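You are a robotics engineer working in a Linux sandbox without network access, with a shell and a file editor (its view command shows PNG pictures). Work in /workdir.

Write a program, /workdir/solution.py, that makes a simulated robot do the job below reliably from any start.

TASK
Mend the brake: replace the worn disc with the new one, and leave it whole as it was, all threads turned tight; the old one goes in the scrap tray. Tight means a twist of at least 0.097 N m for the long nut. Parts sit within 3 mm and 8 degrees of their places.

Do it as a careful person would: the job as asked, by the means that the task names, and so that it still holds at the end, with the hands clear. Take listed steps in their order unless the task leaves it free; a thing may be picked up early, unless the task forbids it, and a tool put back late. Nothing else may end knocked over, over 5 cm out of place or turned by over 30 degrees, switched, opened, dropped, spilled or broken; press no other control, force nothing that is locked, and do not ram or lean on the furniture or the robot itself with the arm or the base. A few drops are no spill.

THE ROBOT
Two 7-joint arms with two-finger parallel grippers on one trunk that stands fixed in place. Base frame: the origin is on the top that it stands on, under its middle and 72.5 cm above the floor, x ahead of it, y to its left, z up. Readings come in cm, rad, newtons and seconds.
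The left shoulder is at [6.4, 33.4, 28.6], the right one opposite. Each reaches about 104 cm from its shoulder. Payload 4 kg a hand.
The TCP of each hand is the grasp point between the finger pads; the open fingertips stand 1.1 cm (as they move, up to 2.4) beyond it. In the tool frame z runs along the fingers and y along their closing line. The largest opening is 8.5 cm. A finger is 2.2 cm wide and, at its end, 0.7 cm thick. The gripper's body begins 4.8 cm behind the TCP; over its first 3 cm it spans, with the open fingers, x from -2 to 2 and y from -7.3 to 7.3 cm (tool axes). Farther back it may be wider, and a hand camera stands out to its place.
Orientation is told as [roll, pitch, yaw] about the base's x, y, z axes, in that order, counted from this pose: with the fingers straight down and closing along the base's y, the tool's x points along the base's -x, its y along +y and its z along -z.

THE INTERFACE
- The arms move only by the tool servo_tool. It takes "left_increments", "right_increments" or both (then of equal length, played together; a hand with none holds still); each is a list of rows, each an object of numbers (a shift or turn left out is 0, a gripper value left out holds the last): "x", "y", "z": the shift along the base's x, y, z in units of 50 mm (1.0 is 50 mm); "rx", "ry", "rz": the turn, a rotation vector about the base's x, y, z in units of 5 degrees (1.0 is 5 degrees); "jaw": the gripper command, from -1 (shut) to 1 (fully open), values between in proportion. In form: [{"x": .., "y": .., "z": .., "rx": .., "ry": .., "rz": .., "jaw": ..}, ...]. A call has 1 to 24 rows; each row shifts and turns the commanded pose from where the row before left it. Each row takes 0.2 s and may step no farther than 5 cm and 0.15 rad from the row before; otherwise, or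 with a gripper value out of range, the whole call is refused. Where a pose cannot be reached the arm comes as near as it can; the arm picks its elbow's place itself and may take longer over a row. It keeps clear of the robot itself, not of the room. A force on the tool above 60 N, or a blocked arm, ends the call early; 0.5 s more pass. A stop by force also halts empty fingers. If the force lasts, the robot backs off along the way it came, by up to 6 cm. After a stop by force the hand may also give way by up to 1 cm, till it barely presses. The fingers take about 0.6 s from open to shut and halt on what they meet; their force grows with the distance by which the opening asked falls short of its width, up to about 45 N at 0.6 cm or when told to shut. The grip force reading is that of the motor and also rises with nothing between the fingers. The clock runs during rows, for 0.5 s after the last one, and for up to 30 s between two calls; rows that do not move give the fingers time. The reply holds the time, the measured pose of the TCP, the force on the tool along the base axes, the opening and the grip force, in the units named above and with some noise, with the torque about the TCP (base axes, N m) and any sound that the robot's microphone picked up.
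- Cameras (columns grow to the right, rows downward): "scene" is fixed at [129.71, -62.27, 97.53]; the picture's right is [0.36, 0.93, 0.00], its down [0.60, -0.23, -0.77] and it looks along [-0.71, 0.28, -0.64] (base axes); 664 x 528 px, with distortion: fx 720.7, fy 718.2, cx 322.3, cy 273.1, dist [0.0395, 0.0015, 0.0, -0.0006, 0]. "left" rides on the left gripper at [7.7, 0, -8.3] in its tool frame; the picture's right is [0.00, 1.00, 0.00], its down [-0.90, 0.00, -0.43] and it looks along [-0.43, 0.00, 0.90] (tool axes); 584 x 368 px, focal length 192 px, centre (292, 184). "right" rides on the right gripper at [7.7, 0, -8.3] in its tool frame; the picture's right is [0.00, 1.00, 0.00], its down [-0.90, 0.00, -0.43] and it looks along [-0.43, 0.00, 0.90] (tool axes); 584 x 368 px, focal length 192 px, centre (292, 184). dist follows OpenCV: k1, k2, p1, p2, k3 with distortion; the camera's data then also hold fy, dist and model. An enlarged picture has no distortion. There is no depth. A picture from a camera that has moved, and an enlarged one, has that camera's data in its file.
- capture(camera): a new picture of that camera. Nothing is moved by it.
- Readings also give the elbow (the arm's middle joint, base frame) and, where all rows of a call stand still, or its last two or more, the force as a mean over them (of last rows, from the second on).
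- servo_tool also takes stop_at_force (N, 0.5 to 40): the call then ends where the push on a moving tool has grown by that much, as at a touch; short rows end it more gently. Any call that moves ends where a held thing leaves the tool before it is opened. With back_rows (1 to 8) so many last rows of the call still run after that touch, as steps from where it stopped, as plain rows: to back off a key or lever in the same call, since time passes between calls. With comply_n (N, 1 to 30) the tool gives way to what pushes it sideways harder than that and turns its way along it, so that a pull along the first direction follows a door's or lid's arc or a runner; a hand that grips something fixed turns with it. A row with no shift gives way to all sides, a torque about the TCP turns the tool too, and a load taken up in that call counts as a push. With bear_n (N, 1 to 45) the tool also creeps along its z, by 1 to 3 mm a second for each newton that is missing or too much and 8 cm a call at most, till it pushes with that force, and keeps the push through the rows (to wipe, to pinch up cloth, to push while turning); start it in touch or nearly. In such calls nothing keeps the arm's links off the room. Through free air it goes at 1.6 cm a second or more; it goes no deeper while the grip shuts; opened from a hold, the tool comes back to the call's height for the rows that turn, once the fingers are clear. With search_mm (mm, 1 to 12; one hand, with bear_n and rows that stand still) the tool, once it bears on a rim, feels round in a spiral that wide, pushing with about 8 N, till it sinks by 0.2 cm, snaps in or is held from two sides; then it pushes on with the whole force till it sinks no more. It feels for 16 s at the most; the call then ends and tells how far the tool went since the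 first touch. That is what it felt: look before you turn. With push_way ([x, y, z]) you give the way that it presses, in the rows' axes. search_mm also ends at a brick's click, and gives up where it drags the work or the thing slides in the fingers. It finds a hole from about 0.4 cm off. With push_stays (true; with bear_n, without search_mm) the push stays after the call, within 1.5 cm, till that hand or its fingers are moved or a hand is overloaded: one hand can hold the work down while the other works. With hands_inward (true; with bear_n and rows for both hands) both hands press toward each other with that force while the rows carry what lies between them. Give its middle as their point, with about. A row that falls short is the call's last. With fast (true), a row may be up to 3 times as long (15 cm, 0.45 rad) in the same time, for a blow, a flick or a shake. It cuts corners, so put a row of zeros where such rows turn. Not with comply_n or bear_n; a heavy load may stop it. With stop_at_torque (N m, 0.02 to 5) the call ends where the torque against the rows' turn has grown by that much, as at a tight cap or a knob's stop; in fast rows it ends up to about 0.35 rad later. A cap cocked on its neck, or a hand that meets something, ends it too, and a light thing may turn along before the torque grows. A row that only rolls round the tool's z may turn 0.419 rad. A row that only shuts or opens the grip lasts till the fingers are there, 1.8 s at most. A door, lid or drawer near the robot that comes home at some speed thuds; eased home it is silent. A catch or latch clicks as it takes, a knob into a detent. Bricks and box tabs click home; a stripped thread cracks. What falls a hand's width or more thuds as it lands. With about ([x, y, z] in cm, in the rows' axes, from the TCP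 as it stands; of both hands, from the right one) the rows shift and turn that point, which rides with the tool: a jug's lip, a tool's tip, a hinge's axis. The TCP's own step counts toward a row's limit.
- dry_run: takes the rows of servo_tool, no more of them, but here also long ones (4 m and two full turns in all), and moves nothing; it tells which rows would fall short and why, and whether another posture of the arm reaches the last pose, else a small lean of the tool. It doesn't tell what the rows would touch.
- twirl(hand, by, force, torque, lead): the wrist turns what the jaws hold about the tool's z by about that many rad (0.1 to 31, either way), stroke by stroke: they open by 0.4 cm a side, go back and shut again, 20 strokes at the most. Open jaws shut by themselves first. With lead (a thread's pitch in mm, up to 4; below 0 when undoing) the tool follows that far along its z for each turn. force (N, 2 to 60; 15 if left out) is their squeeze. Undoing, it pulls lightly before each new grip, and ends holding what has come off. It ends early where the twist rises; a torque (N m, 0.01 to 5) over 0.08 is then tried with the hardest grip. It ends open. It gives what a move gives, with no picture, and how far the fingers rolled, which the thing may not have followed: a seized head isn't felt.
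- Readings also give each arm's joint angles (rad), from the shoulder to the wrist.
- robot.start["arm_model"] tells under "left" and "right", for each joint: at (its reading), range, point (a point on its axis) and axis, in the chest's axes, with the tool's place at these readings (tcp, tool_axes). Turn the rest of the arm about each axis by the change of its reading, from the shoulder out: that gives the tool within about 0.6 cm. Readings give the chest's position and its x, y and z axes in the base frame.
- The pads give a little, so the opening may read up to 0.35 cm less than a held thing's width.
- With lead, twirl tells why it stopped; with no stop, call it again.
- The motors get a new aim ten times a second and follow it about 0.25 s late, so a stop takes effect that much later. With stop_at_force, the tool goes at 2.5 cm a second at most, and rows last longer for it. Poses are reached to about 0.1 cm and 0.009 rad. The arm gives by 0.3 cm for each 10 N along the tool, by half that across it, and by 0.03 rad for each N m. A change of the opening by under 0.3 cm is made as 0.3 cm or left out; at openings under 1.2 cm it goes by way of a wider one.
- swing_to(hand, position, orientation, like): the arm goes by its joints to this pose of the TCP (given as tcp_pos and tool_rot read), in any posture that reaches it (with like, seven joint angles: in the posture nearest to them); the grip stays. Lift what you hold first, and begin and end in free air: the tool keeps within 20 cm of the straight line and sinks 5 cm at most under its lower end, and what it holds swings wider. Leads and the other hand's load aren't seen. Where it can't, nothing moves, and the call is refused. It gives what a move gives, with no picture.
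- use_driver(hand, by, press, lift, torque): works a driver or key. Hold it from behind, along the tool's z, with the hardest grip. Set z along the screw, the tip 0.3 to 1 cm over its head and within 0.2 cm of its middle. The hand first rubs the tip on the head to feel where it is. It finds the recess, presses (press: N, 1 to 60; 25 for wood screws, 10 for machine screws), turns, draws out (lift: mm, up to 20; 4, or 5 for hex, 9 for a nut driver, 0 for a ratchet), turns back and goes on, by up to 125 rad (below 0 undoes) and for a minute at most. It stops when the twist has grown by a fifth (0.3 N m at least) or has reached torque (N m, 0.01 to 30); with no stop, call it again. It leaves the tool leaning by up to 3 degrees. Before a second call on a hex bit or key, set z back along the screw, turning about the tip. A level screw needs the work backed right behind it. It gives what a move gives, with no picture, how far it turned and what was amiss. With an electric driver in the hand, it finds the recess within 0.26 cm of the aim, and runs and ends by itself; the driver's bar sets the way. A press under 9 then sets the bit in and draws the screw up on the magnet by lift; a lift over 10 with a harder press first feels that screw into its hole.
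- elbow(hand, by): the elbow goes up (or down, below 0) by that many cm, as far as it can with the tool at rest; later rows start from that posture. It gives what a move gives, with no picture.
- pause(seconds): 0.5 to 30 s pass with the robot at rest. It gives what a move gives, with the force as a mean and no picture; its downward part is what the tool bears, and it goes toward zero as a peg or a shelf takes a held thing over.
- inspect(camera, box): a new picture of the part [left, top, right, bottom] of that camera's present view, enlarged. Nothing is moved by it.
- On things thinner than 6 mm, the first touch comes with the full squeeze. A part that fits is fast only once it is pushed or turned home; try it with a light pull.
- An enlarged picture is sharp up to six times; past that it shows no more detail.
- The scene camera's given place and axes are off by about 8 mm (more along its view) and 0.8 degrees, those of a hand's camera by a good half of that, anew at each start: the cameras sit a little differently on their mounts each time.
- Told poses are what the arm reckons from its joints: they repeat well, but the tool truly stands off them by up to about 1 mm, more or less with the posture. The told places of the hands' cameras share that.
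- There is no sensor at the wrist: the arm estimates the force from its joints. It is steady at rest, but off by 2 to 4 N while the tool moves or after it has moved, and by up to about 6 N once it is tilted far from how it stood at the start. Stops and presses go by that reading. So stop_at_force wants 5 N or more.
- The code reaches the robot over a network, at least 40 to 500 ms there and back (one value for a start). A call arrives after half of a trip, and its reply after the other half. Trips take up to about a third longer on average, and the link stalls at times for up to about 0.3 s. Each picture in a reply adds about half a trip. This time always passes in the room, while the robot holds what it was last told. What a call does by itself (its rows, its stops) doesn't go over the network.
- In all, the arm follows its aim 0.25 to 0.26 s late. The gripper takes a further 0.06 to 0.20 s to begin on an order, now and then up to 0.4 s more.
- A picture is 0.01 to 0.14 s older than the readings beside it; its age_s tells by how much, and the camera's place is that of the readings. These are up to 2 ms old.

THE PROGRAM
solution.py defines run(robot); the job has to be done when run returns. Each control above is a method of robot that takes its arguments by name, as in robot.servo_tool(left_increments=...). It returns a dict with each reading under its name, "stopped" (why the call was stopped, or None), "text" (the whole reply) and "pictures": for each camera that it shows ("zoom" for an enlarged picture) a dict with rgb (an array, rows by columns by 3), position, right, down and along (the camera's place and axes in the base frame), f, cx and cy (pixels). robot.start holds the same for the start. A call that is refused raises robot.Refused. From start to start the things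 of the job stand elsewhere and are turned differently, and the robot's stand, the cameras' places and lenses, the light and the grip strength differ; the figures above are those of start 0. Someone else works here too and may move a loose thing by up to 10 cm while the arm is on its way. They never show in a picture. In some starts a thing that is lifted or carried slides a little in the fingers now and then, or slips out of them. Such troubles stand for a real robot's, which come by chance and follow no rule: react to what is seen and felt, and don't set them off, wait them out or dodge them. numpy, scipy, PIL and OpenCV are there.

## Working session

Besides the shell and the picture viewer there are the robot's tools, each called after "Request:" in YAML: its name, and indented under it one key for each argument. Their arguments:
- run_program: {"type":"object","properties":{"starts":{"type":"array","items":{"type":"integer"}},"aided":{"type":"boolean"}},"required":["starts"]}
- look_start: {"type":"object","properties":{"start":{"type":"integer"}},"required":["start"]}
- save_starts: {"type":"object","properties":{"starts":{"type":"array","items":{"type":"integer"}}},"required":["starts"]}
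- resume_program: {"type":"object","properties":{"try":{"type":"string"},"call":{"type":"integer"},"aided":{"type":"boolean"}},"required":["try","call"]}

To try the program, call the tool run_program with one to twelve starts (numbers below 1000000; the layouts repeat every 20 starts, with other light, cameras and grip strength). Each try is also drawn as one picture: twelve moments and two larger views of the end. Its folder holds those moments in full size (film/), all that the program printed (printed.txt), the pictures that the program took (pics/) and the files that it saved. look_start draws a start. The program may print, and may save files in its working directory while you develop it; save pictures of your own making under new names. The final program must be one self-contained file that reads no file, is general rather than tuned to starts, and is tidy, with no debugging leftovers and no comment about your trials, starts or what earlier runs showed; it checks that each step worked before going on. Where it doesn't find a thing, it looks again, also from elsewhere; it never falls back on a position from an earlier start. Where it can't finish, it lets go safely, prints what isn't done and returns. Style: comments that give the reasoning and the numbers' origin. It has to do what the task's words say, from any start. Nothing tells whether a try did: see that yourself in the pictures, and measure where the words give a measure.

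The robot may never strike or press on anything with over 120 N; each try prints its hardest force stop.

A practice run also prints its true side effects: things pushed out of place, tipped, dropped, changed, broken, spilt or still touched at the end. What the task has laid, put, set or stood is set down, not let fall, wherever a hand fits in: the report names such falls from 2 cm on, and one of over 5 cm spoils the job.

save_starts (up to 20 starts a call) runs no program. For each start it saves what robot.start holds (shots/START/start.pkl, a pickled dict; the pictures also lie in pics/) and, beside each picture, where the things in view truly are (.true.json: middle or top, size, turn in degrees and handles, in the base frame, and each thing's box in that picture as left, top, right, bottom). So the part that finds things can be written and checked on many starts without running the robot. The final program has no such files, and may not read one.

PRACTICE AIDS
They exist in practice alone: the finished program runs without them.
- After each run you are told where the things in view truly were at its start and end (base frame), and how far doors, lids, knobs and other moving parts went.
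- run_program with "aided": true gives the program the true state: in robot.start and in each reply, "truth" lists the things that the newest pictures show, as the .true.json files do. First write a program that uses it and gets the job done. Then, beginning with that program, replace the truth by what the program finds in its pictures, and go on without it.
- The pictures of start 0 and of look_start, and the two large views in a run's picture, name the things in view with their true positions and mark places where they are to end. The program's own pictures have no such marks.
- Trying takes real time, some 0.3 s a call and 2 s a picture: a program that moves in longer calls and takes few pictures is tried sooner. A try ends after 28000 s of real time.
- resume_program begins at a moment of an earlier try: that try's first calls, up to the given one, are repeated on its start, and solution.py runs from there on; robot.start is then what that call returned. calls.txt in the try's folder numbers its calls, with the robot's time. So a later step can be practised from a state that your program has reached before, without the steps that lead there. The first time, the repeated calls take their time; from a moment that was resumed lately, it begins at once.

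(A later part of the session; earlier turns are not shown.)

View /workdir/pics/a.png

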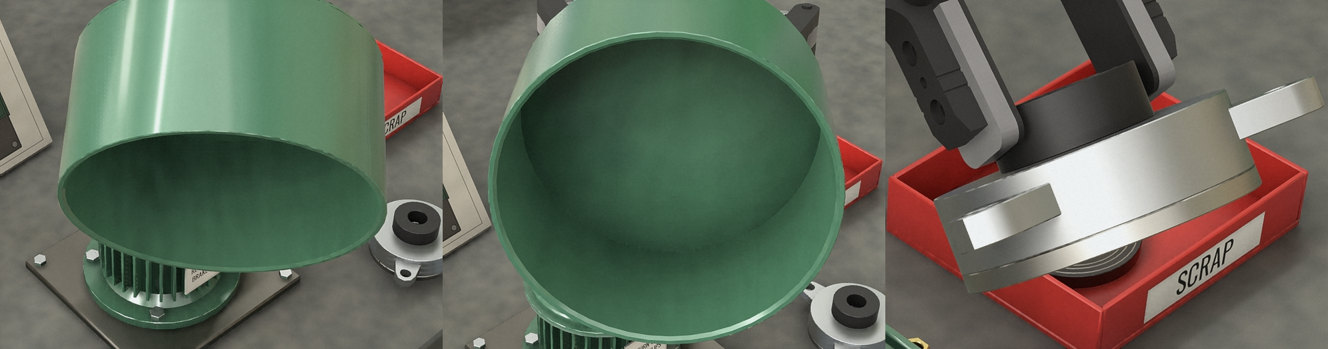

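```bash
cd /workdir && ls -la . src dev old/src_016 && cat build.sh off.sh && cat src/a_head.py src/b_parts.py
```

```text
.:
total 128
drwxr-xr-x  9 agent agent  4096 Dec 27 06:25 .
drwxr-xr-x 22 root  root   4096 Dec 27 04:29 ..
-rwxr-xr-x  1 agent agent   262 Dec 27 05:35 build.sh
drwxr-xr-x  2 agent agent  4096 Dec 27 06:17 dev
-rwxr-xr-x  1 agent agent    83 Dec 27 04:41 lastrun.sh
-rwxr-xr-x  1 agent agent   209 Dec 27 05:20 off.sh
drwxr-xr-x  3 agent agent  4096 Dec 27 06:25 old
drwxr-xr-x  2 agent agent  4096 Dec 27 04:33 pics
drwxr-xr-x 59 agent agent  4096 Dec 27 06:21 runs
-rw-r--r--  1 agent agent   588 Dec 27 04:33 sheet.py
drwxr-xr-x 22 agent agent  4096 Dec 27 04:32 shots
-rw-r--r--  1 agent agent 71681 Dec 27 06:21 solution.py
drwxr-xr-x  2 agent agent  4096 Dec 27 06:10 src
drwxr-xr-x  3 agent agent  4096 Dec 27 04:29 start0
-rw-r--r--  1 agent agent   931 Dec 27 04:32 summ.py

dev:
total 80
drwxr-xr-x 2 agent agent 4096 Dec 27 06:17 .
drwxr-xr-x 9 agent agent 4096 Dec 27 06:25 ..
-rw-r--r-- 1 agent agent 3639 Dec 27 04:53 base.py
-rw-r--r-- 1 agent agent  941 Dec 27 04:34 e1.py
-rw-r--r-- 1 agent agent 1124 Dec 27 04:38 e2.py
-rw-r--r-- 1 agent agent  600 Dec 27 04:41 e3.py
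-rw-r--r-- 1 agent agent  910 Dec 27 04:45 e4.py
-rw-r--r-- 1 agent agent 1675 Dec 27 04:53 e5.py
-rw-r--r-- 1 agent agent 1696 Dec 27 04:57 e6.py
-rw-r--r-- 1 agent agent 2125 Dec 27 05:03 e7.py
-rw-r--r-- 1 agent agent 1299 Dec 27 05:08 e8.py
-rw-r--r-- 1 agent agent 4667 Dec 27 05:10 fitdims.py
-rw-r--r-- 1 agent agent 4765 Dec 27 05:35 hooks.py
-rw-r--r-- 1 agent agent 1377 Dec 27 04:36 kin.py
-rw-r--r-- 1 agent agent 3783 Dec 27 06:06 off.py
-rw-r--r-- 1 agent agent 1749 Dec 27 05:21 s1.py
-rw-r--r-- 1 agent agent  778 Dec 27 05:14 t1.py
-rw-r--r-- 1 agent agent 2014 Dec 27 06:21 x.py

old/src_016:
total 80
drwxr-xr-x 2 agent agent  4096 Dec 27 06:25 .
drwxr-xr-x 3 agent agent  4096 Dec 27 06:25 ..
-rw-r--r-- 1 agent agent  2804 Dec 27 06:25 a_head.py
-rw-r--r-- 1 agent agent  3836 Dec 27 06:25 b_parts.py
-rw-r--r-- 1 agent agent 15983 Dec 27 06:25 c_vision.py
-rw-r--r-- 1 agent agent  9934 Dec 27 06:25 d_arm.py
-rw-r--r-- 1 agent agent 14652 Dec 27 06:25 e_bench.py
-rw-r--r-- 1 agent agent 17693 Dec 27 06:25 f_job.py

src:
total 92
drwxr-xr-x 2 agent agent  4096 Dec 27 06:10 .
drwxr-xr-x 9 agent agent  4096 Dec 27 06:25 ..
-rw-r--r-- 1 agent agent  2807 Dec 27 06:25 a_head.py
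-rw-r--r-- 1 agent agent  9238 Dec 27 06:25 b_parts.py
-rw-r--r-- 1 agent agent 18112 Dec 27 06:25 c_vision.py
-rw-r--r-- 1 agent agent 10304 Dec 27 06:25 d_arm.py
-rw-r--r-- 1 agent agent 14652 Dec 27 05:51 e_bench.py
-rw-r--r-- 1 agent agent 17693 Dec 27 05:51 f_job.py
#!/bin/bash
# build.sh [dev]: joins the modules into solution.py
cd /workdir
if [ "$1" = dev ]; then cat src/*.py dev/hooks.py $2 > solution.py; else cat src/*.py > solution.py; fi
python3 -m py_compile solution.py && rm -rf __pycache__; wc -l solution.py; date
#!/bin/bash
# usage: off.sh < script : runs a script after the program's modules and the offline helpers
cd /workdir; cat src/*.py dev/off.py - > /tmp/off_$$.py; python3 /tmp/off_$$.py "$@"; rm /tmp/off_$$.py
"""Mend the motor brake: swap the worn disc for the new one and close the brake again.

The order follows the leaflet, first backwards and then forwards: hood, three long nuts,
magnet, disc. One arm does the work. Its hand camera is calibrated on the hood, and every
part is then found by fitting its known edges to enlarged pictures: before it is taken, in
the fingers, and once more after it is put in place.

Units are cm, rad, N and N m. A part's frame has its origin in the middle of its underside.
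"""
import cv2
import numpy as np
from scipy import ndimage
from scipy.spatial.transform import Rotation

UP = np.array([0.0, 0.0, 1.0])
SIXTH = np.pi / 3


class Trouble(Exception):
    """A step could not be done; the text says why."""


class Impasse(Trouble):
    """Trouble that another attempt won't cure."""


# ---------------------------------------------------------------- poses

def wrap(angle, period=2 * np.pi):
    return (angle + period / 2) % period - period / 2


def flat(vector):
    """Length of a vector's level part."""
    return float(np.hypot(vector[0], vector[1]))


def heading(angle):
    return np.array([np.cos(angle), np.sin(angle), 0.0])


def pose(position, yaw=0.0, pitch=0.0, roll=0.0):
    """A 4 x 4 pose. For a hand, the angles count from 'fingers down', as its readings do:
    the camera then lies toward -x of this frame, and the fingers close along its y."""
    matrix = np.eye(4)
    matrix[:3, :3] = Rotation.from_euler("xyz", [roll, pitch, yaw]).as_matrix()
    matrix[:3, 3] = position
    return matrix


def nudge(six):
    """The pose of a small shift and rotation vector."""
    matrix = np.eye(4)
    matrix[:3, :3] = Rotation.from_rotvec(six[3:]).as_matrix()
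    matrix[:3, 3] = six[:3]
    return matrix


def shifted(matrix, by):
    return pose(by) @ matrix


def at_height(matrix, z):
    return shifted(matrix, UP * (z - matrix[2, 3]))


def carried(matrix, points):
    """Points of a frame, seen from outside it. A stack of poses gives a stack of results."""
    moved = np.asarray(points, float) @ np.swapaxes(matrix[..., :3, :3], -1, -2)
    return moved + (matrix[..., None, :3, 3] if matrix.ndim > 2 else matrix[:3, 3])


def turned(matrix, angle):
    """A pose turned about its own z."""
    return matrix @ pose((0, 0, 0), angle)


def place_of(matrix):
    return matrix[..., :3, 3].copy()


def yaw_of(matrix):
    """Read from the y axis, which stays level when a hand pitches."""
    return float(np.arctan2(-matrix[0, 1], matrix[1, 1]))


def apart(first, second):
    """The distance and the angle between two poses."""
    rest = np.linalg.inv(first) @ second
    return np.linalg.norm(rest[:3, 3]), Rotation.from_matrix(rest[:3, :3]).magnitude()


def lean_of(matrix):
    return np.arccos(np.clip(matrix[..., 2, 2], -1, 1))


# ---------------------------------------------------------------- the parts
# Sizes were measured by fitting circles to calibrated pictures, to about 0.03 cm.

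def circle(radius, z, count, x=0.0, y=0.0):
    """Edge points as rows of (place, tangent)."""
    turn = (np.arange(count) + 0.5) * 2 * np.pi / count
    cos, sin, zero = np.cos(turn), np.sin(turn), np.zeros(count)
    return np.c_[x + radius * cos, y + radius * sin, z + zero, -sin, cos, zero]


def polygon(corners, z, per_side):
    """Edge points on the sides of a level polygon, keeping off its corners."""
    corners = np.asarray(corners, float)
    rows = []
    for start, end in zip(corners, np.roll(corners, -1, axis=0)):
        way = (end - start) / np.linalg.norm(end - start)
        rows += [[*(start + share * (end - start)), z, *way, 0.0]
                 for share in np.linspace(0.14, 0.86, per_side)]
    return np.array(rows)


def hexagon(across_flats, z, per_side):
    """With a corner on x and flats facing y, as the fingers hold it at the same yaw."""
    return polygon([heading(k * SIXTH)[:2] * across_flats / 3 ** 0.5 for k in range(6)],
                   z, per_side)


def rectangle(half_x, half_y, z, per_side):
    return polygon([(half_x, half_y), (-half_x, half_y), (-half_x, -half_y), (half_x, -half_y)],
                   z, per_side)


def ridges(across_flats, length, count):
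    """Edge points along the six ridges of a hexagonal bar."""
    return np.array([[*heading(k * SIXTH)[:2] * across_flats / 3 ** 0.5, z, *UP]
                     for k in range(6) for z in np.linspace(0.1, 0.9, count) * length])


class Shape:
    """Edges to look for, the turn after which they repeat (0 if the shape is round), and
    the cylinders (radius, bottom, top) that the shape is made of."""

    def __init__(self, edges, period=0.0, body=(), radius=None):
        edges = np.vstack(edges)
        self.points, self.tangents = edges[:, :3], edges[:, 3:]
        self.period, self.body = period, body
        self.radius = radius or float(np.hypot(*self.points[:, :2].T).max())
        self.height = body[-1][2] if body else float(self.points[:, 2].max())

    def middle(self, where):
        return carried(where, UP * self.height / 2)

    def resting(self, lean):
        """The pose in which it leans by so much, its y side uppermost, and just touches the
        bench with its middle over the origin."""
        lowest = min(z * np.cos(lean) - radius * np.sin(lean)
                     for radius, *ends in self.body for z in ends)
        return pose((0, self.height / 2 * np.sin(lean), -lowest), roll=lean)


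STUDS = [heading(np.pi / 2 + k * 2 * SIXTH) * 5.0 for k in range(3)]


def lug_holes(radius, z):
    return [circle(radius, z, 16, *stud[:2]) for stud in STUDS]


HOOD_BODY = [(6.25, 0, 6.25), (5.75, 6.25, 6.8), (1.85, 6.8, 8.55)]
HOOD_TOP = [circle(1.7, 8.6, 24), circle(1.9, 8.4, 24), circle(5.75, 6.8, 56), circle(6.25, 6.25, 56)]
HOOD_FOOT = [circle(6.25, 0, 56), circle(6.0, 0, 56)]
MAGNET_BODY = [(3.8, 0, 2.45), (2.0, 2.45, 3.9)]
MAGNET_TOP = [circle(2.0, 3.9, 32), circle(0.85, 3.9, 20), circle(3.8, 2.45, 48)]
MAGNET_FOOT = [circle(3.8, 0, 48), circle(1.9, 0, 32)]
DISC_BODY = [(3.8, 0, 0.78), (1.68, 0.78, 2.1)]
DISC_TOP = [circle(3.8, 0.78, 40), circle(2.6, 0.78, 36), circle(1.68, 2.1, 24), hexagon(2.06, 2.1, 8)]
DISC_FOOT = [circle(3.8, 0, 40), circle(2.6, 0, 36), hexagon(2.06, 0, 8)]
NUT_BODY = [(0.63, 0, 2.0)]
NUT_TOP = [circle(0.43, 2.0, 30), hexagon(1.24, 1.98, 7), hexagon(1.27, 0.02, 7)]

HOOD = Shape(HOOD_TOP, 0.0, HOOD_BODY)
MAGNET = Shape(MAGNET_TOP + lug_holes(0.47, 2.0), 2 * SIXTH, MAGNET_BODY, radius=5.9)
# With the nuts on, their bores show where the holes in the lugs are.
CLAMPED_MAGNET = Shape(MAGNET_TOP + lug_holes(0.43, 4.0), 2 * SIXTH, MAGNET_BODY)
DISC = Shape(DISC_TOP, SIXTH, DISC_BODY)
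NUT = Shape(NUT_TOP, SIXTH, NUT_BODY, radius=0.75)
TRAY_HALVES = (8.0, 7.0)
TRAY = Shape([rectangle(*TRAY_HALVES, 3.5, 14), rectangle(7.73, 6.73, 3.5, 14)], np.pi)
PLATE = Shape([rectangle(8.5, 8.5, 0.6, 16)], np.pi / 2, [(6.4, 0.6, 10.5)])

# Heights over the bench, which is the base frame's z = 0: the parts' undersides on the motor.
HOOD_SEAT, DISC_SEAT, MAGNET_SEAT, NUT_SEAT = 9.7, 10.5, 11.35, 13.35
STUD_TOP, TRAY_FLOOR = 14.8, 0.4


# ---------------------------------------------------------------- holding them

MAX_OPENING = 8.5
HALF_FINGER = 1.1
QUARTER = np.pi / 2
ALL_ROUND = np.arange(24) * SIXTH / 4


def finger_reach(opening):
    """How far the fingertips stand beyond the TCP: 1.1 cm when open, 2.4 cm when shut."""
    return float(np.interp(opening, [0, 2, 3.8, 5.7, 8.5], [2.4, 2.4, 2.3, 2.0, 1.1]))


def over_face(z):
    """Fingertips that end at height z, just over the face that a boss stands on. A pitched
    hand grips nearer to its tips' lower corner, and that corner stays at this height."""
    return lambda pitch: (-0.5 * np.clip(pitch / 0.3, -1, 1) * np.cos(pitch), 0,
                          z + HALF_FINGER * abs(np.sin(pitch)))


def past_edge(y, z):
    """Fingertips that reach 0.7 cm beyond a point on a rim."""
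    return lambda pitch: (-0.7 * np.sin(pitch), y, z - 0.7 * np.cos(pitch))


def by_nuts_end(pitch):
    """Fingertips on a lying nut: one corner clears the bench now, the other once it stands."""
    return (np.sign(pitch) * (HALF_FINGER * np.cos(pitch) - 0.55), 0,
            0.22 + HALF_FINGER * abs(np.sin(pitch)))


class Lie:
    """One way in which a part can rest. It leans by lean and shows the edges of shape. The
    fingers close on width, with their tips' middle at tips(pitch) in the part's frame, from
    any of the yaws and pitches (degrees, to either side). Those holds can set it down at
    the lean onward, which is a step nearer to upright."""

    def __init__(self, lean, shape, width, tips, yaws, pitches, onward=0.0):
        self.lean, self.shape, self.width, self.onward = lean, shape, width, onward
        # The opening on the way in and out. Beside a nut on the motor there is less room.
        self.wide = min(width + (1.1 if shape.body is NUT_BODY else 1.6), MAX_OPENING)
        pitches = np.radians(sorted({side * pitch for pitch in pitches for side in (1, -1)}))
        self.holds = np.array([pose((0, 0, 0), yaw) @ pose(tips(pitch), 0, pitch)
                               @ pose(UP * finger_reach(width))
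                               for pitch in pitches for yaw in yaws])


def round_lies(shape, top, foot, boss, face, rim, onward):
    """The lies of a part with a boss (its width) on a face (its height). Upright or on its
    side it is held by the boss; upside down by its rim: (width, tips, yaws)."""
    both, under = (Shape(edges, shape.period, shape.body, shape.radius) for edges in (top + foot[:1], foot))
    return [Lie(0.0, shape, boss, over_face(face + 0.25), ALL_ROUND, range(0, 46, 5)),
            Lie(QUARTER, both, boss, over_face(face + 0.25), ALL_ROUND, range(30, 61, 5)),
            Lie(np.pi, under, *rim, range(120, 181, 15), onward)]


# A hand near the bench can pitch by some 45 to 60 degrees either way, so a hold turns a part
# by little more than a quarter turn. Hood and magnet rest on their side in between. The disc
# can't, but it tips upright by itself from under 80 degrees.
HOOD_LIES = round_lies(HOOD, HOOD_TOP, HOOD_FOOT, 3.8, 6.85,
                       (0.25, past_edge(6.12, 0.9), ALL_ROUND), QUARTER)
MAGNET_LIES = round_lies(MAGNET, MAGNET_TOP, MAGNET_FOOT + lug_holes(0.47, 1.4), 4.0, 2.45,
                         (7.6, past_edge(0, 0.6), QUARTER + ALL_ROUND[::4]), QUARTER)
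DISC_LIES = round_lies(DISC, DISC_TOP, DISC_FOOT, 3.4, 0.72,
                       (7.6, past_edge(0, 0.4), ALL_ROUND), np.radians(73))
# A lying nut turns two ridges to the fingers.
NUT_LIES = [Lie(0.0, NUT, 1.3, over_face(0.85), ALL_ROUND[::4], range(0, 21, 5)),
            Lie(QUARTER, Shape(NUT_TOP + [circle(0.43, 0, 30), ridges(1.27, 2.0, 14)], SIXTH, NUT_BODY),
                1.42, by_nuts_end, (QUARTER, -QUARTER), range(30, 91, 5))]


class Thing:
    """A loose thing; pose is where it was last seen or put, None if that isn't known."""

    def __init__(self, name, shape, colour=None):
        self.name, self.shape, self.colour = name, shape, colour
        self.pose = None
        self.mounted = False            # whether it is in its place on the motor
        self.lost_at = None             # where it was last known to be, while it is missing

    def lose(self):
        self.lost_at, self.pose, self.mounted = self.shape.middle(self.pose), None, False


class Part(Thing):
    """A part of the brake; seat is its pose on the motor."""

    def __init__(self, name, lies, colour=None):
        super().__init__(name, lies[0].shape, colour)
        self.lies, self.seat = lies, None

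    def lie_at(self, lean):
        return min(self.lies, key=lambda lie: abs(lie.lean - lean))

    @property
    def lie(self):
        return self.lie_at(lean_of(self.pose))

    @property
    def on_bench(self):
        """Whether it rests on the bare bench, rather than on or against something else."""
        rest = self.shape.resting(self.lie.lean)
        return abs(lean_of(self.pose) - self.lie.lean) < 0.05 and self.pose[2, 3] - rest[2, 3] < 0.25
```

```bash
cd /workdir && cat src/c_vision.py
```

```text
# ---------------------------------------------------------------- seeing

class View:
    """One picture. mount is the camera's error (shift and turn in its own axes). hand and
    opening tell where the fingers stood, and screens lists shapes and their poses, so that
    edges behind these are left out."""

    def __init__(self, picture, mount=None, hand=None, opening=8.5):
        self.picture, self.rgb = picture, np.asarray(picture["rgb"])
        self.hand, self.opening, self.screens = hand, opening, []
        self.told = np.eye(4)
        self.told[:3] = np.c_[picture["right"], picture["down"], picture["along"],
                              picture["position"]]
        self.remount(np.zeros(6) if mount is None else mount)
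        self.slopes = {}

    def remount(self, mount):
        self.frame = self.told @ nudge(mount)
        self.eye = place_of(self.frame)

    def project(self, points):
        """Pixel indices (column, row) of points; far outside for those behind the camera."""
        local = (np.asarray(points, float) - self.eye) @ self.frame[:3, :3]
        plane = np.where(local[..., 2:] > 0.5,
                         local[..., :2] / np.maximum(local[..., 2:], 0.5), 9.0)
        picture = self.picture
        if "dist" in picture:
            # The tangential terms shift a point by under half a pixel and are left out.
            square = np.minimum((plane ** 2).sum(-1, keepdims=True), 1.0)
            plane = plane * (1 + picture["dist"][0] * square + picture["dist"][1] * square ** 2)
        return (plane * [picture["f"], picture.get("fy", picture["f"])]
                + [picture["cx"] - 0.5, picture["cy"] - 0.5])

    def ground(self, column, row, z):
        """The point at height z that a pixel shows (distortion left out)."""
        picture = self.picture
        ray = self.frame[:3, :3] @ [(column + 0.5 - picture["cx"]) / picture["f"],
                                    (row + 0.5 - picture["cy"]) / picture["f"], 1.0]
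        return self.eye + ray * (z - self.eye[2]) / min(ray[2], -1e-3)

    def scale(self, point):
        """Pixels per cm at a point."""
        return self.picture["f"] / max(0.5, (point - self.eye) @ self.frame[:3, 2])

    def framed(self, pixels, margin=2):
        rows, columns = self.rgb.shape[:2]
        return ((pixels >= margin) & (pixels <= [columns - 1 - margin, rows - 1 - margin])).all(-1)

    def sample(self, image, pixels):
        rows, columns = image.shape[:2]
        return image[np.clip(np.rint(pixels[..., 1]), 0, rows - 1).astype(int),
                     np.clip(np.rint(pixels[..., 0]), 0, columns - 1).astype(int)]

    def slope(self, blur):
        """Colour gradients along columns and rows, and their noise level. The square root
        of the brightness evens out edges in shade and in glare."""
        if blur not in self.slopes:
            image = cv2.GaussianBlur(np.sqrt(self.rgb.astype(np.float32)), (0, 0), blur)
            down, across = np.gradient(image, axis=(0, 1))
            noise = np.percentile(np.sqrt((across ** 2 + down ** 2).sum(2))[::3, ::3], 35)
            self.slopes[blur] = across, down, max(float(noise), 0.02 / blur)
        return self.slopes[blur]

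    def behind_fingers(self, points):
        """Whether the line of sight to each point passes a finger or the gripper's body."""
        if self.hand is None:
            return np.zeros(np.shape(points)[:-1], bool)
        into_hand = np.linalg.inv(self.hand)
        local, eye = carried(into_hand, points), carried(into_hand, self.eye)
        hidden = np.zeros(local.shape[:-1], bool)
        tip = finger_reach(self.opening)
        # The fingers are 2.2 cm wide; test where the ray crosses planes through them.
        for x in np.linspace(-1.2, 1.2, 5):
            share = (x - eye[0]) / np.maximum(local[..., 0] - eye[0], 1e-6)
            crossing = eye + share[..., None] * (local - eye)
            side, above_tip = abs(crossing[..., 1]) - self.opening / 2, crossing[..., 2] + tip
            finger = (above_tip > -0.1) & (side > -0.08) & (side < 1.2 + 0.6 * above_tip)
            body = (above_tip > 3.7) & (abs(crossing[..., 1]) < 7.5)
            hidden |= (share < 1) & (finger | body)
        return hidden

    def behind(self, points, shape, where):
        """Whether the line of sight to each point passes through a shape's body."""
        into_shape = np.linalg.inv(where)
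        local = carried(into_shape, points)
        rays = carried(into_shape, self.eye) - local
        climb = np.where(abs(rays[..., 2:]) > 1e-6, rays[..., 2:], 1e-6)
        hidden = np.zeros(local.shape[:-1], bool)
        to_axis = -(local * rays)[..., :2].sum(-1) / ((rays[..., :2] ** 2).sum(-1) + 1e-9)
        for radius, bottom, top in shape.body:
            # The body is shrunk a little, so that it doesn't hide its own edges.
            ends = ([bottom + 0.05, top - 0.05] - local[..., 2:]) / climb
            first, last = np.maximum(ends.min(-1), 0), np.minimum(ends.max(-1), 1)
            nearest = local + np.clip(to_axis, first, last)[..., None] * rays
            hidden |= (first < last) & (np.linalg.norm(nearest[..., :2], axis=-1) < radius - 0.05)
        return hidden

    def outline(self, shape, where):
        """A shape's edge points in the picture: pixels, normals, and which are in sight."""
        points = carried(where, shape.points)
        pixels = self.project(points)
        along = self.project(points + 0.01 * shape.tangents @ where[:3, :3].T) - pixels
        normals = along[:, ::-1] * [1, -1] / (np.linalg.norm(along, axis=1)[:, None] + 1e-9)
        in_sight = self.framed(pixels) & ~self.behind_fingers(points)
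        for screen in [(shape, where)] + self.screens:
            in_sight &= ~self.behind(points, *screen)
        return pixels, normals, in_sight

    def snap(self, shape, where, reach):
        """Look for each edge point's edge up to reach (cm) to either side of it.
        Gives the pixels found, the normals, which were found and which are in sight."""
        pixels, normals, in_sight = self.outline(shape, where)
        span = max(2.0, reach * self.scale(carried(where, shape.points.mean(0))))
        steps = np.linspace(-span, span, 41)
        probes = (pixels[:, None] + steps[:, None] * normals[:, None]).astype(np.float32)
        across, down, noise = self.slope(1.0)
        across, down = (cv2.remap(image, probes[..., 0], probes[..., 1], cv2.INTER_LINEAR)
                        for image in (across, down))
        strength = np.linalg.norm(across * normals[:, None, :1] + down * normals[:, None, 1:],
                                  axis=2)
        whole = np.sqrt((across ** 2 + down ** 2).sum(2))
        # An edge counts if it is a peak, well above the grain, and runs the expected way.
        peak = np.zeros(strength.shape, bool)
        peak[:, 1:-1] = (strength[:, 1:-1] >= strength[:, :-2]) & (strength[:, 1:-1] > strength[:, 2:])
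        peak &= (strength > 2.5 * noise) & (strength > 0.87 * whole)
        best = (peak * np.sqrt(strength) * np.exp(-(steps / span) ** 2)).argmax(1)
        index = np.arange(len(pixels))
        return probes[index, best], normals, peak[index, best] & in_sight, in_sight

    def tint(self, colour):
        """Mask of the red, green or yellow (brass, brake lining) pixels. Ratios are taken
        against the picture's greyer half, which cancels the camera's colour cast."""
        logs = np.log(cv2.GaussianBlur(self.rgb.astype(np.float32), (0, 0), 0.8) + 12)
        warm, cold = logs[..., 0] - logs[..., 1], logs[..., 2] - logs[..., 1]
        vivid = abs(warm) + abs(cold)
        grey = vivid <= np.median(vivid)
        warm, cold = warm - np.median(warm[grey]), cold - np.median(cold[grey])
        if colour == "red":
            return (warm > 0.35) & (cold > -0.4 * warm)
        if colour == "green":
            return (warm < -0.13) & (cold < -0.02)
        return (cold < -0.25) & (warm > -0.08) & (warm < -1.1 * cold)


def search(view, shape, guess, span, turn=0.0, count=1, axes=None, swivel=False):
    """The likeliest poses of a shape within span (cm) of a guess, best first. Poses are
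    scored by how well the picture's edges run along the shape's. The shifts lie in the level
    plane, or along the two given axes. The shape turns by up to turn about its own axis; with
    swivel it turns about the vertical instead, so that it leans in any direction."""
    axes = np.eye(3)[:2] if axes is None else axes
    scale = view.scale(carried(guess, shape.points.mean(0)))
    step = max(span / 32, 1.5 / scale, 0.12 if swivel and shape.radius > 1 else 0.03)
    across, down, noise = view.slope(round(max(0.8, 0.6 * step * scale), 1))
    xx, yy, xy = (across ** 2).sum(2), (down ** 2).sum(2), (across * down).sum(2)
    field = np.dstack([xx - yy, 2 * xy]) / (xx + yy + (4 * noise) ** 2)[..., None]
    field[[0, -1]], field[:, [0, -1]] = 0, 0
    line = np.arange(-round(span / step), round(span / step) + 1) * step
    shifts = line[:, None, None] * axes[0] + line[None, :, None] * axes[1]
    if swivel:
        middle, steps = shape.middle(guess), int(12 + 36 * np.sin(lean_of(guess)))
        guesses = [pose(middle, 2 * np.pi * k / steps) @ shifted(guess, -middle) for k in range(steps)]
    else:
        turn = min(turn, shape.period / 2)
        steps = 1 + 2 * int(np.ceil(turn / max(step / shape.radius, 0.04)))
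        guesses = [turned(guess, angle) for angle in np.linspace(-turn, turn, steps)]
    scores = []
    for where in guesses:
        _, normals, in_sight = view.outline(shape, where)
        if in_sight.sum() < 0.3 * len(in_sight) or span > shape.radius:
            in_sight = ~view.behind(carried(where, shape.points), shape, where)
        doubled = np.c_[normals[:, 0] ** 2 - normals[:, 1] ** 2, 2 * normals.prod(1)][in_sight]
        pixels = view.project(carried(where, shape.points[in_sight]) + shifts[:, :, None])
        scores.append((view.sample(field, pixels) * doubled).sum(-1).mean(-1))
    best_guess, score = np.argmax(scores, axis=0), np.max(scores, axis=0)
    window = 1 + 2 * max(1, int(0.3 * shape.radius / step))
    peaks = np.argwhere(score == ndimage.maximum_filter(score, window))
    peaks = sorted(map(tuple, peaks), key=lambda cell: -score[cell])[:count]
    return [shifted(guesses[best_guess[cell]], shifts[cell]) for cell in peaks]


def solve(misses, start, sigma):
    """Robust Gauss-Newton on misses (pixels). sigma is each unknown's prior spread around
    zero; an unknown with a spread of 0 stays as it is."""
    values, free = np.array(start, float), np.flatnonzero(sigma)
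    sigma = np.asarray(sigma, float)[free]
    for width in (4.0, 2.0, 1.0, 1.0):
        miss = misses(values)
        slopes = np.array([(misses(values + 1e-4 * np.eye(len(values))[k]) - miss) / 1e-4
                           for k in free])
        weighted = slopes / (1 + (miss / width) ** 2)
        values[free] -= np.linalg.solve(weighted @ slopes.T + np.diag(sigma ** -2.0),
                                        weighted @ miss + values[free] / sigma ** 2)
    return values


def edge_misses(view, shape, where, match):
    pixels, normals, found, _ = match
    return ((view.project(carried(where, shape.points)) - pixels) * normals).sum(1)[found]


def agreement(view, shape, where):
    """The share of a shape's visible edges that the picture shows within 0.04 cm or 1 px."""
    match = view.snap(shape, where, 0.08)
    near = max(1.0, 0.04 * view.scale(carried(where, shape.points.mean(0))))
    hits = (abs(edge_misses(view, shape, where, match)) < near).sum()
    return hits / max(match[3].sum(), 0.4 * len(shape.points))


LEVEL = (1, 1, 0, 0, 0, 0.3)            # a part at a known height: it shifts and turns
UPRIGHT = (1, 1, 1, 0, 0, 0.3)          # its height is unknown too
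ANYHOW = (1, 1, 1, 0.2, 0.2, 0.3)       # it may also lean


def fit(views, shape, guess, sigma, reach=0.15, anchor=None):
    """Refine a pose on the edges in one or more views; gives it and its agreement. sigma
    is the spread of the shifts and turns in the anchor's frame, by default a level one."""
    anchor = pose(carried(guess, shape.points.mean(0))) if anchor is None else anchor
    shows_turn = shape.period > 0 or abs(anchor[:3, 2] @ guess[:3, 2]) < 0.9
    sigma = np.array(sigma, float) * [1, 1, 1, 1, 1, shows_turn]
    back = np.linalg.inv(anchor) @ guess
    six = np.zeros(6)
    for share in (1.0, 0.7, 0.5, 0.35):
        matches = [view.snap(shape, anchor @ nudge(six) @ back, max(0.04, reach * share))
                   for view in views]
        six = solve(lambda values: np.concatenate(
            [edge_misses(view, shape, anchor @ nudge(values) @ back, match)
             for view, match in zip(views, matches)]), six, sigma)
    where = anchor @ nudge(six) @ back
    return where, float(np.mean([agreement(view, shape, where) for view in views]))


def likeliest(results):
    """Of (pose, agreement) pairs, the one that agrees best."""
    return max(results, key=lambda result: result[1], default=(None, 0.0))


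def locate(view, shape, guess, span, turn=np.pi, sigma=LEVEL, count=3, heights=(0.0,), swivel=False):
    """Search and refine, starting from each of the heights (cm) over the guess. Gives the
    best pose and its agreement."""
    starts = [start for height in heights
              for start in search(view, shape, shifted(guess, UP * height), span, turn, count,
                                  swivel=swivel)]
    return likeliest(fit([view], shape, start, sigma, max(0.1, span / 20)) for start in starts)


def on_sightline(view, point, z):
    """The point at height z that a view shows in the same place as a given point."""
    return view.eye + (point - view.eye) * (z - view.eye[2]) / min(point[2] - view.eye[2], -1e-3)


def locate_resting(view, part, point, span, floor=0.0):
    """A part that rests in any of its lies on a level floor, near a line of sight."""
    def attempt(lie):
        rest = shifted(part.shape.resting(lie.lean), UP * floor)
        foot = on_sightline(view, point, part.shape.middle(rest)[2]) * [1, 1, 0]
        return locate(view, lie.shape, shifted(rest, foot), span, count=2, swivel=lie.lean == QUARTER)

    return likeliest(map(attempt, part.lies))


def locate_askew(view, part, point, span, floor, leans):
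    """A part that leans by about one of the leans, its lowest point about at a floor."""
    def attempt(lean):
        shape, rest = part.lie_at(lean).shape, shifted(part.shape.resting(lean), UP * floor)
        foot = on_sightline(view, point, shape.middle(rest)[2]) * [1, 1, 0]
        start, = search(view, shape, shifted(rest, foot), span, swivel=True)
        start, _ = fit([view], shape, start, ANYHOW, 0.4)
        return locate(view, shape, start, 0.2, sigma=ANYHOW, count=1)

    return likeliest(map(attempt, leans))


def colour_spots(view, part):
    """Where patches of a thing's colour and of about its size lie, taken as on the bench."""
    mask = cv2.morphologyEx(view.tint(part.colour).astype(np.uint8), cv2.MORPH_CLOSE, np.ones((3, 3)))
    spots = []
    for contour in cv2.findContours(mask, cv2.RETR_EXTERNAL, cv2.CHAIN_APPROX_SIMPLE)[0]:
        rim = np.array([view.ground(*pixel, part.shape.height / 2)[:2] for pixel in contour[:, 0]])
        middle, radius = cv2.minEnclosingCircle(rim.astype(np.float32))
        if 0.5 * part.shape.radius < radius < 1.6 * part.shape.radius + 1.5:
            spots.append(np.array([*middle, part.shape.height / 2]))
    return spots


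def hood_candidates(views):
    """Places where a green cylinder of the motor's size would explain the pictures, best
    first. Pictures of the motor on the leaflet and green lockers fit one view at most."""
    xs, ys = np.meshgrid(np.arange(0.0, 95), np.arange(-70.0, 71), indexing="ij")
    feet = np.dstack([xs, ys, 0 * xs])
    body = np.array([heading(k * SIXTH) * 5.0 + UP * z for k in range(6) for z in (11, 15.5)])
    total = np.zeros(xs.shape)
    for view in views:
        green = cv2.blur(view.tint("green").astype(np.float32), (3, 3))

        def share(points):
            pixels = view.project(points)
            return (view.sample(green, pixels) * view.framed(pixels)).mean(-1)

        away = (feet - view.eye) * [1, 1, 0]
        away /= np.linalg.norm(away, axis=2, keepdims=True) + 1e-6
        aside = np.cross(away, UP)
        around = [share(np.stack([feet + way * r + UP * 16.5 for r in (8.5, 10)], axis=2))
                  for way in (aside, -aside, away)]
        total += np.maximum(share(feet[:, :, None] + body) - 0.5 * np.sum(around, axis=0), 0)
    total = ndimage.gaussian_filter(total, 1.0)
    peaks = np.argwhere((total == ndimage.maximum_filter(total, 13)) & (total > 0.25))
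    return [feet[cell] for cell in sorted(map(tuple, peaks), key=lambda cell: -total[cell])]


def calibrate(views, sightings):
    """The camera's mounting error and the hood's true place, from the hood as each view
    alone shows it. Turning the wrist between the views tells the two apart."""
    matches = [view.snap(HOOD, where, 0.06) for view, where in zip(views, sightings)]
    middle = np.mean([place_of(where) for where in sightings], axis=0) * [1, 1, 0]

    def hood(values):
        return pose(middle + [*values[6:], HOOD_SEAT])

    def misses(values):
        for view in views:
            view.remount(values[:6])
        return np.concatenate([edge_misses(view, HOOD, hood(values), match)
                               for view, match in zip(views, matches)])

    # Spreads from the robot's data: some 0.5 cm (more along the view) and 0.5 degrees.
    # They are scaled down fivefold since neighbouring edge points do not err independently.
    sigma = np.array([0.5, 0.5, 1.0, 0.009, 0.009, 0.009, 5, 5]) / 5
    values = np.zeros(8)
    for reach in (0.12, 0.07, 0.05):
        values = solve(misses, solve(lambda v: misses(v) / 5, values, sigma * 5), sigma)
        misses(values)
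        matches = [view.snap(HOOD, hood(values), reach) for view in views]
    return values[:6], hood(values), min(agreement(view, HOOD, hood(values)) for view in views)
```

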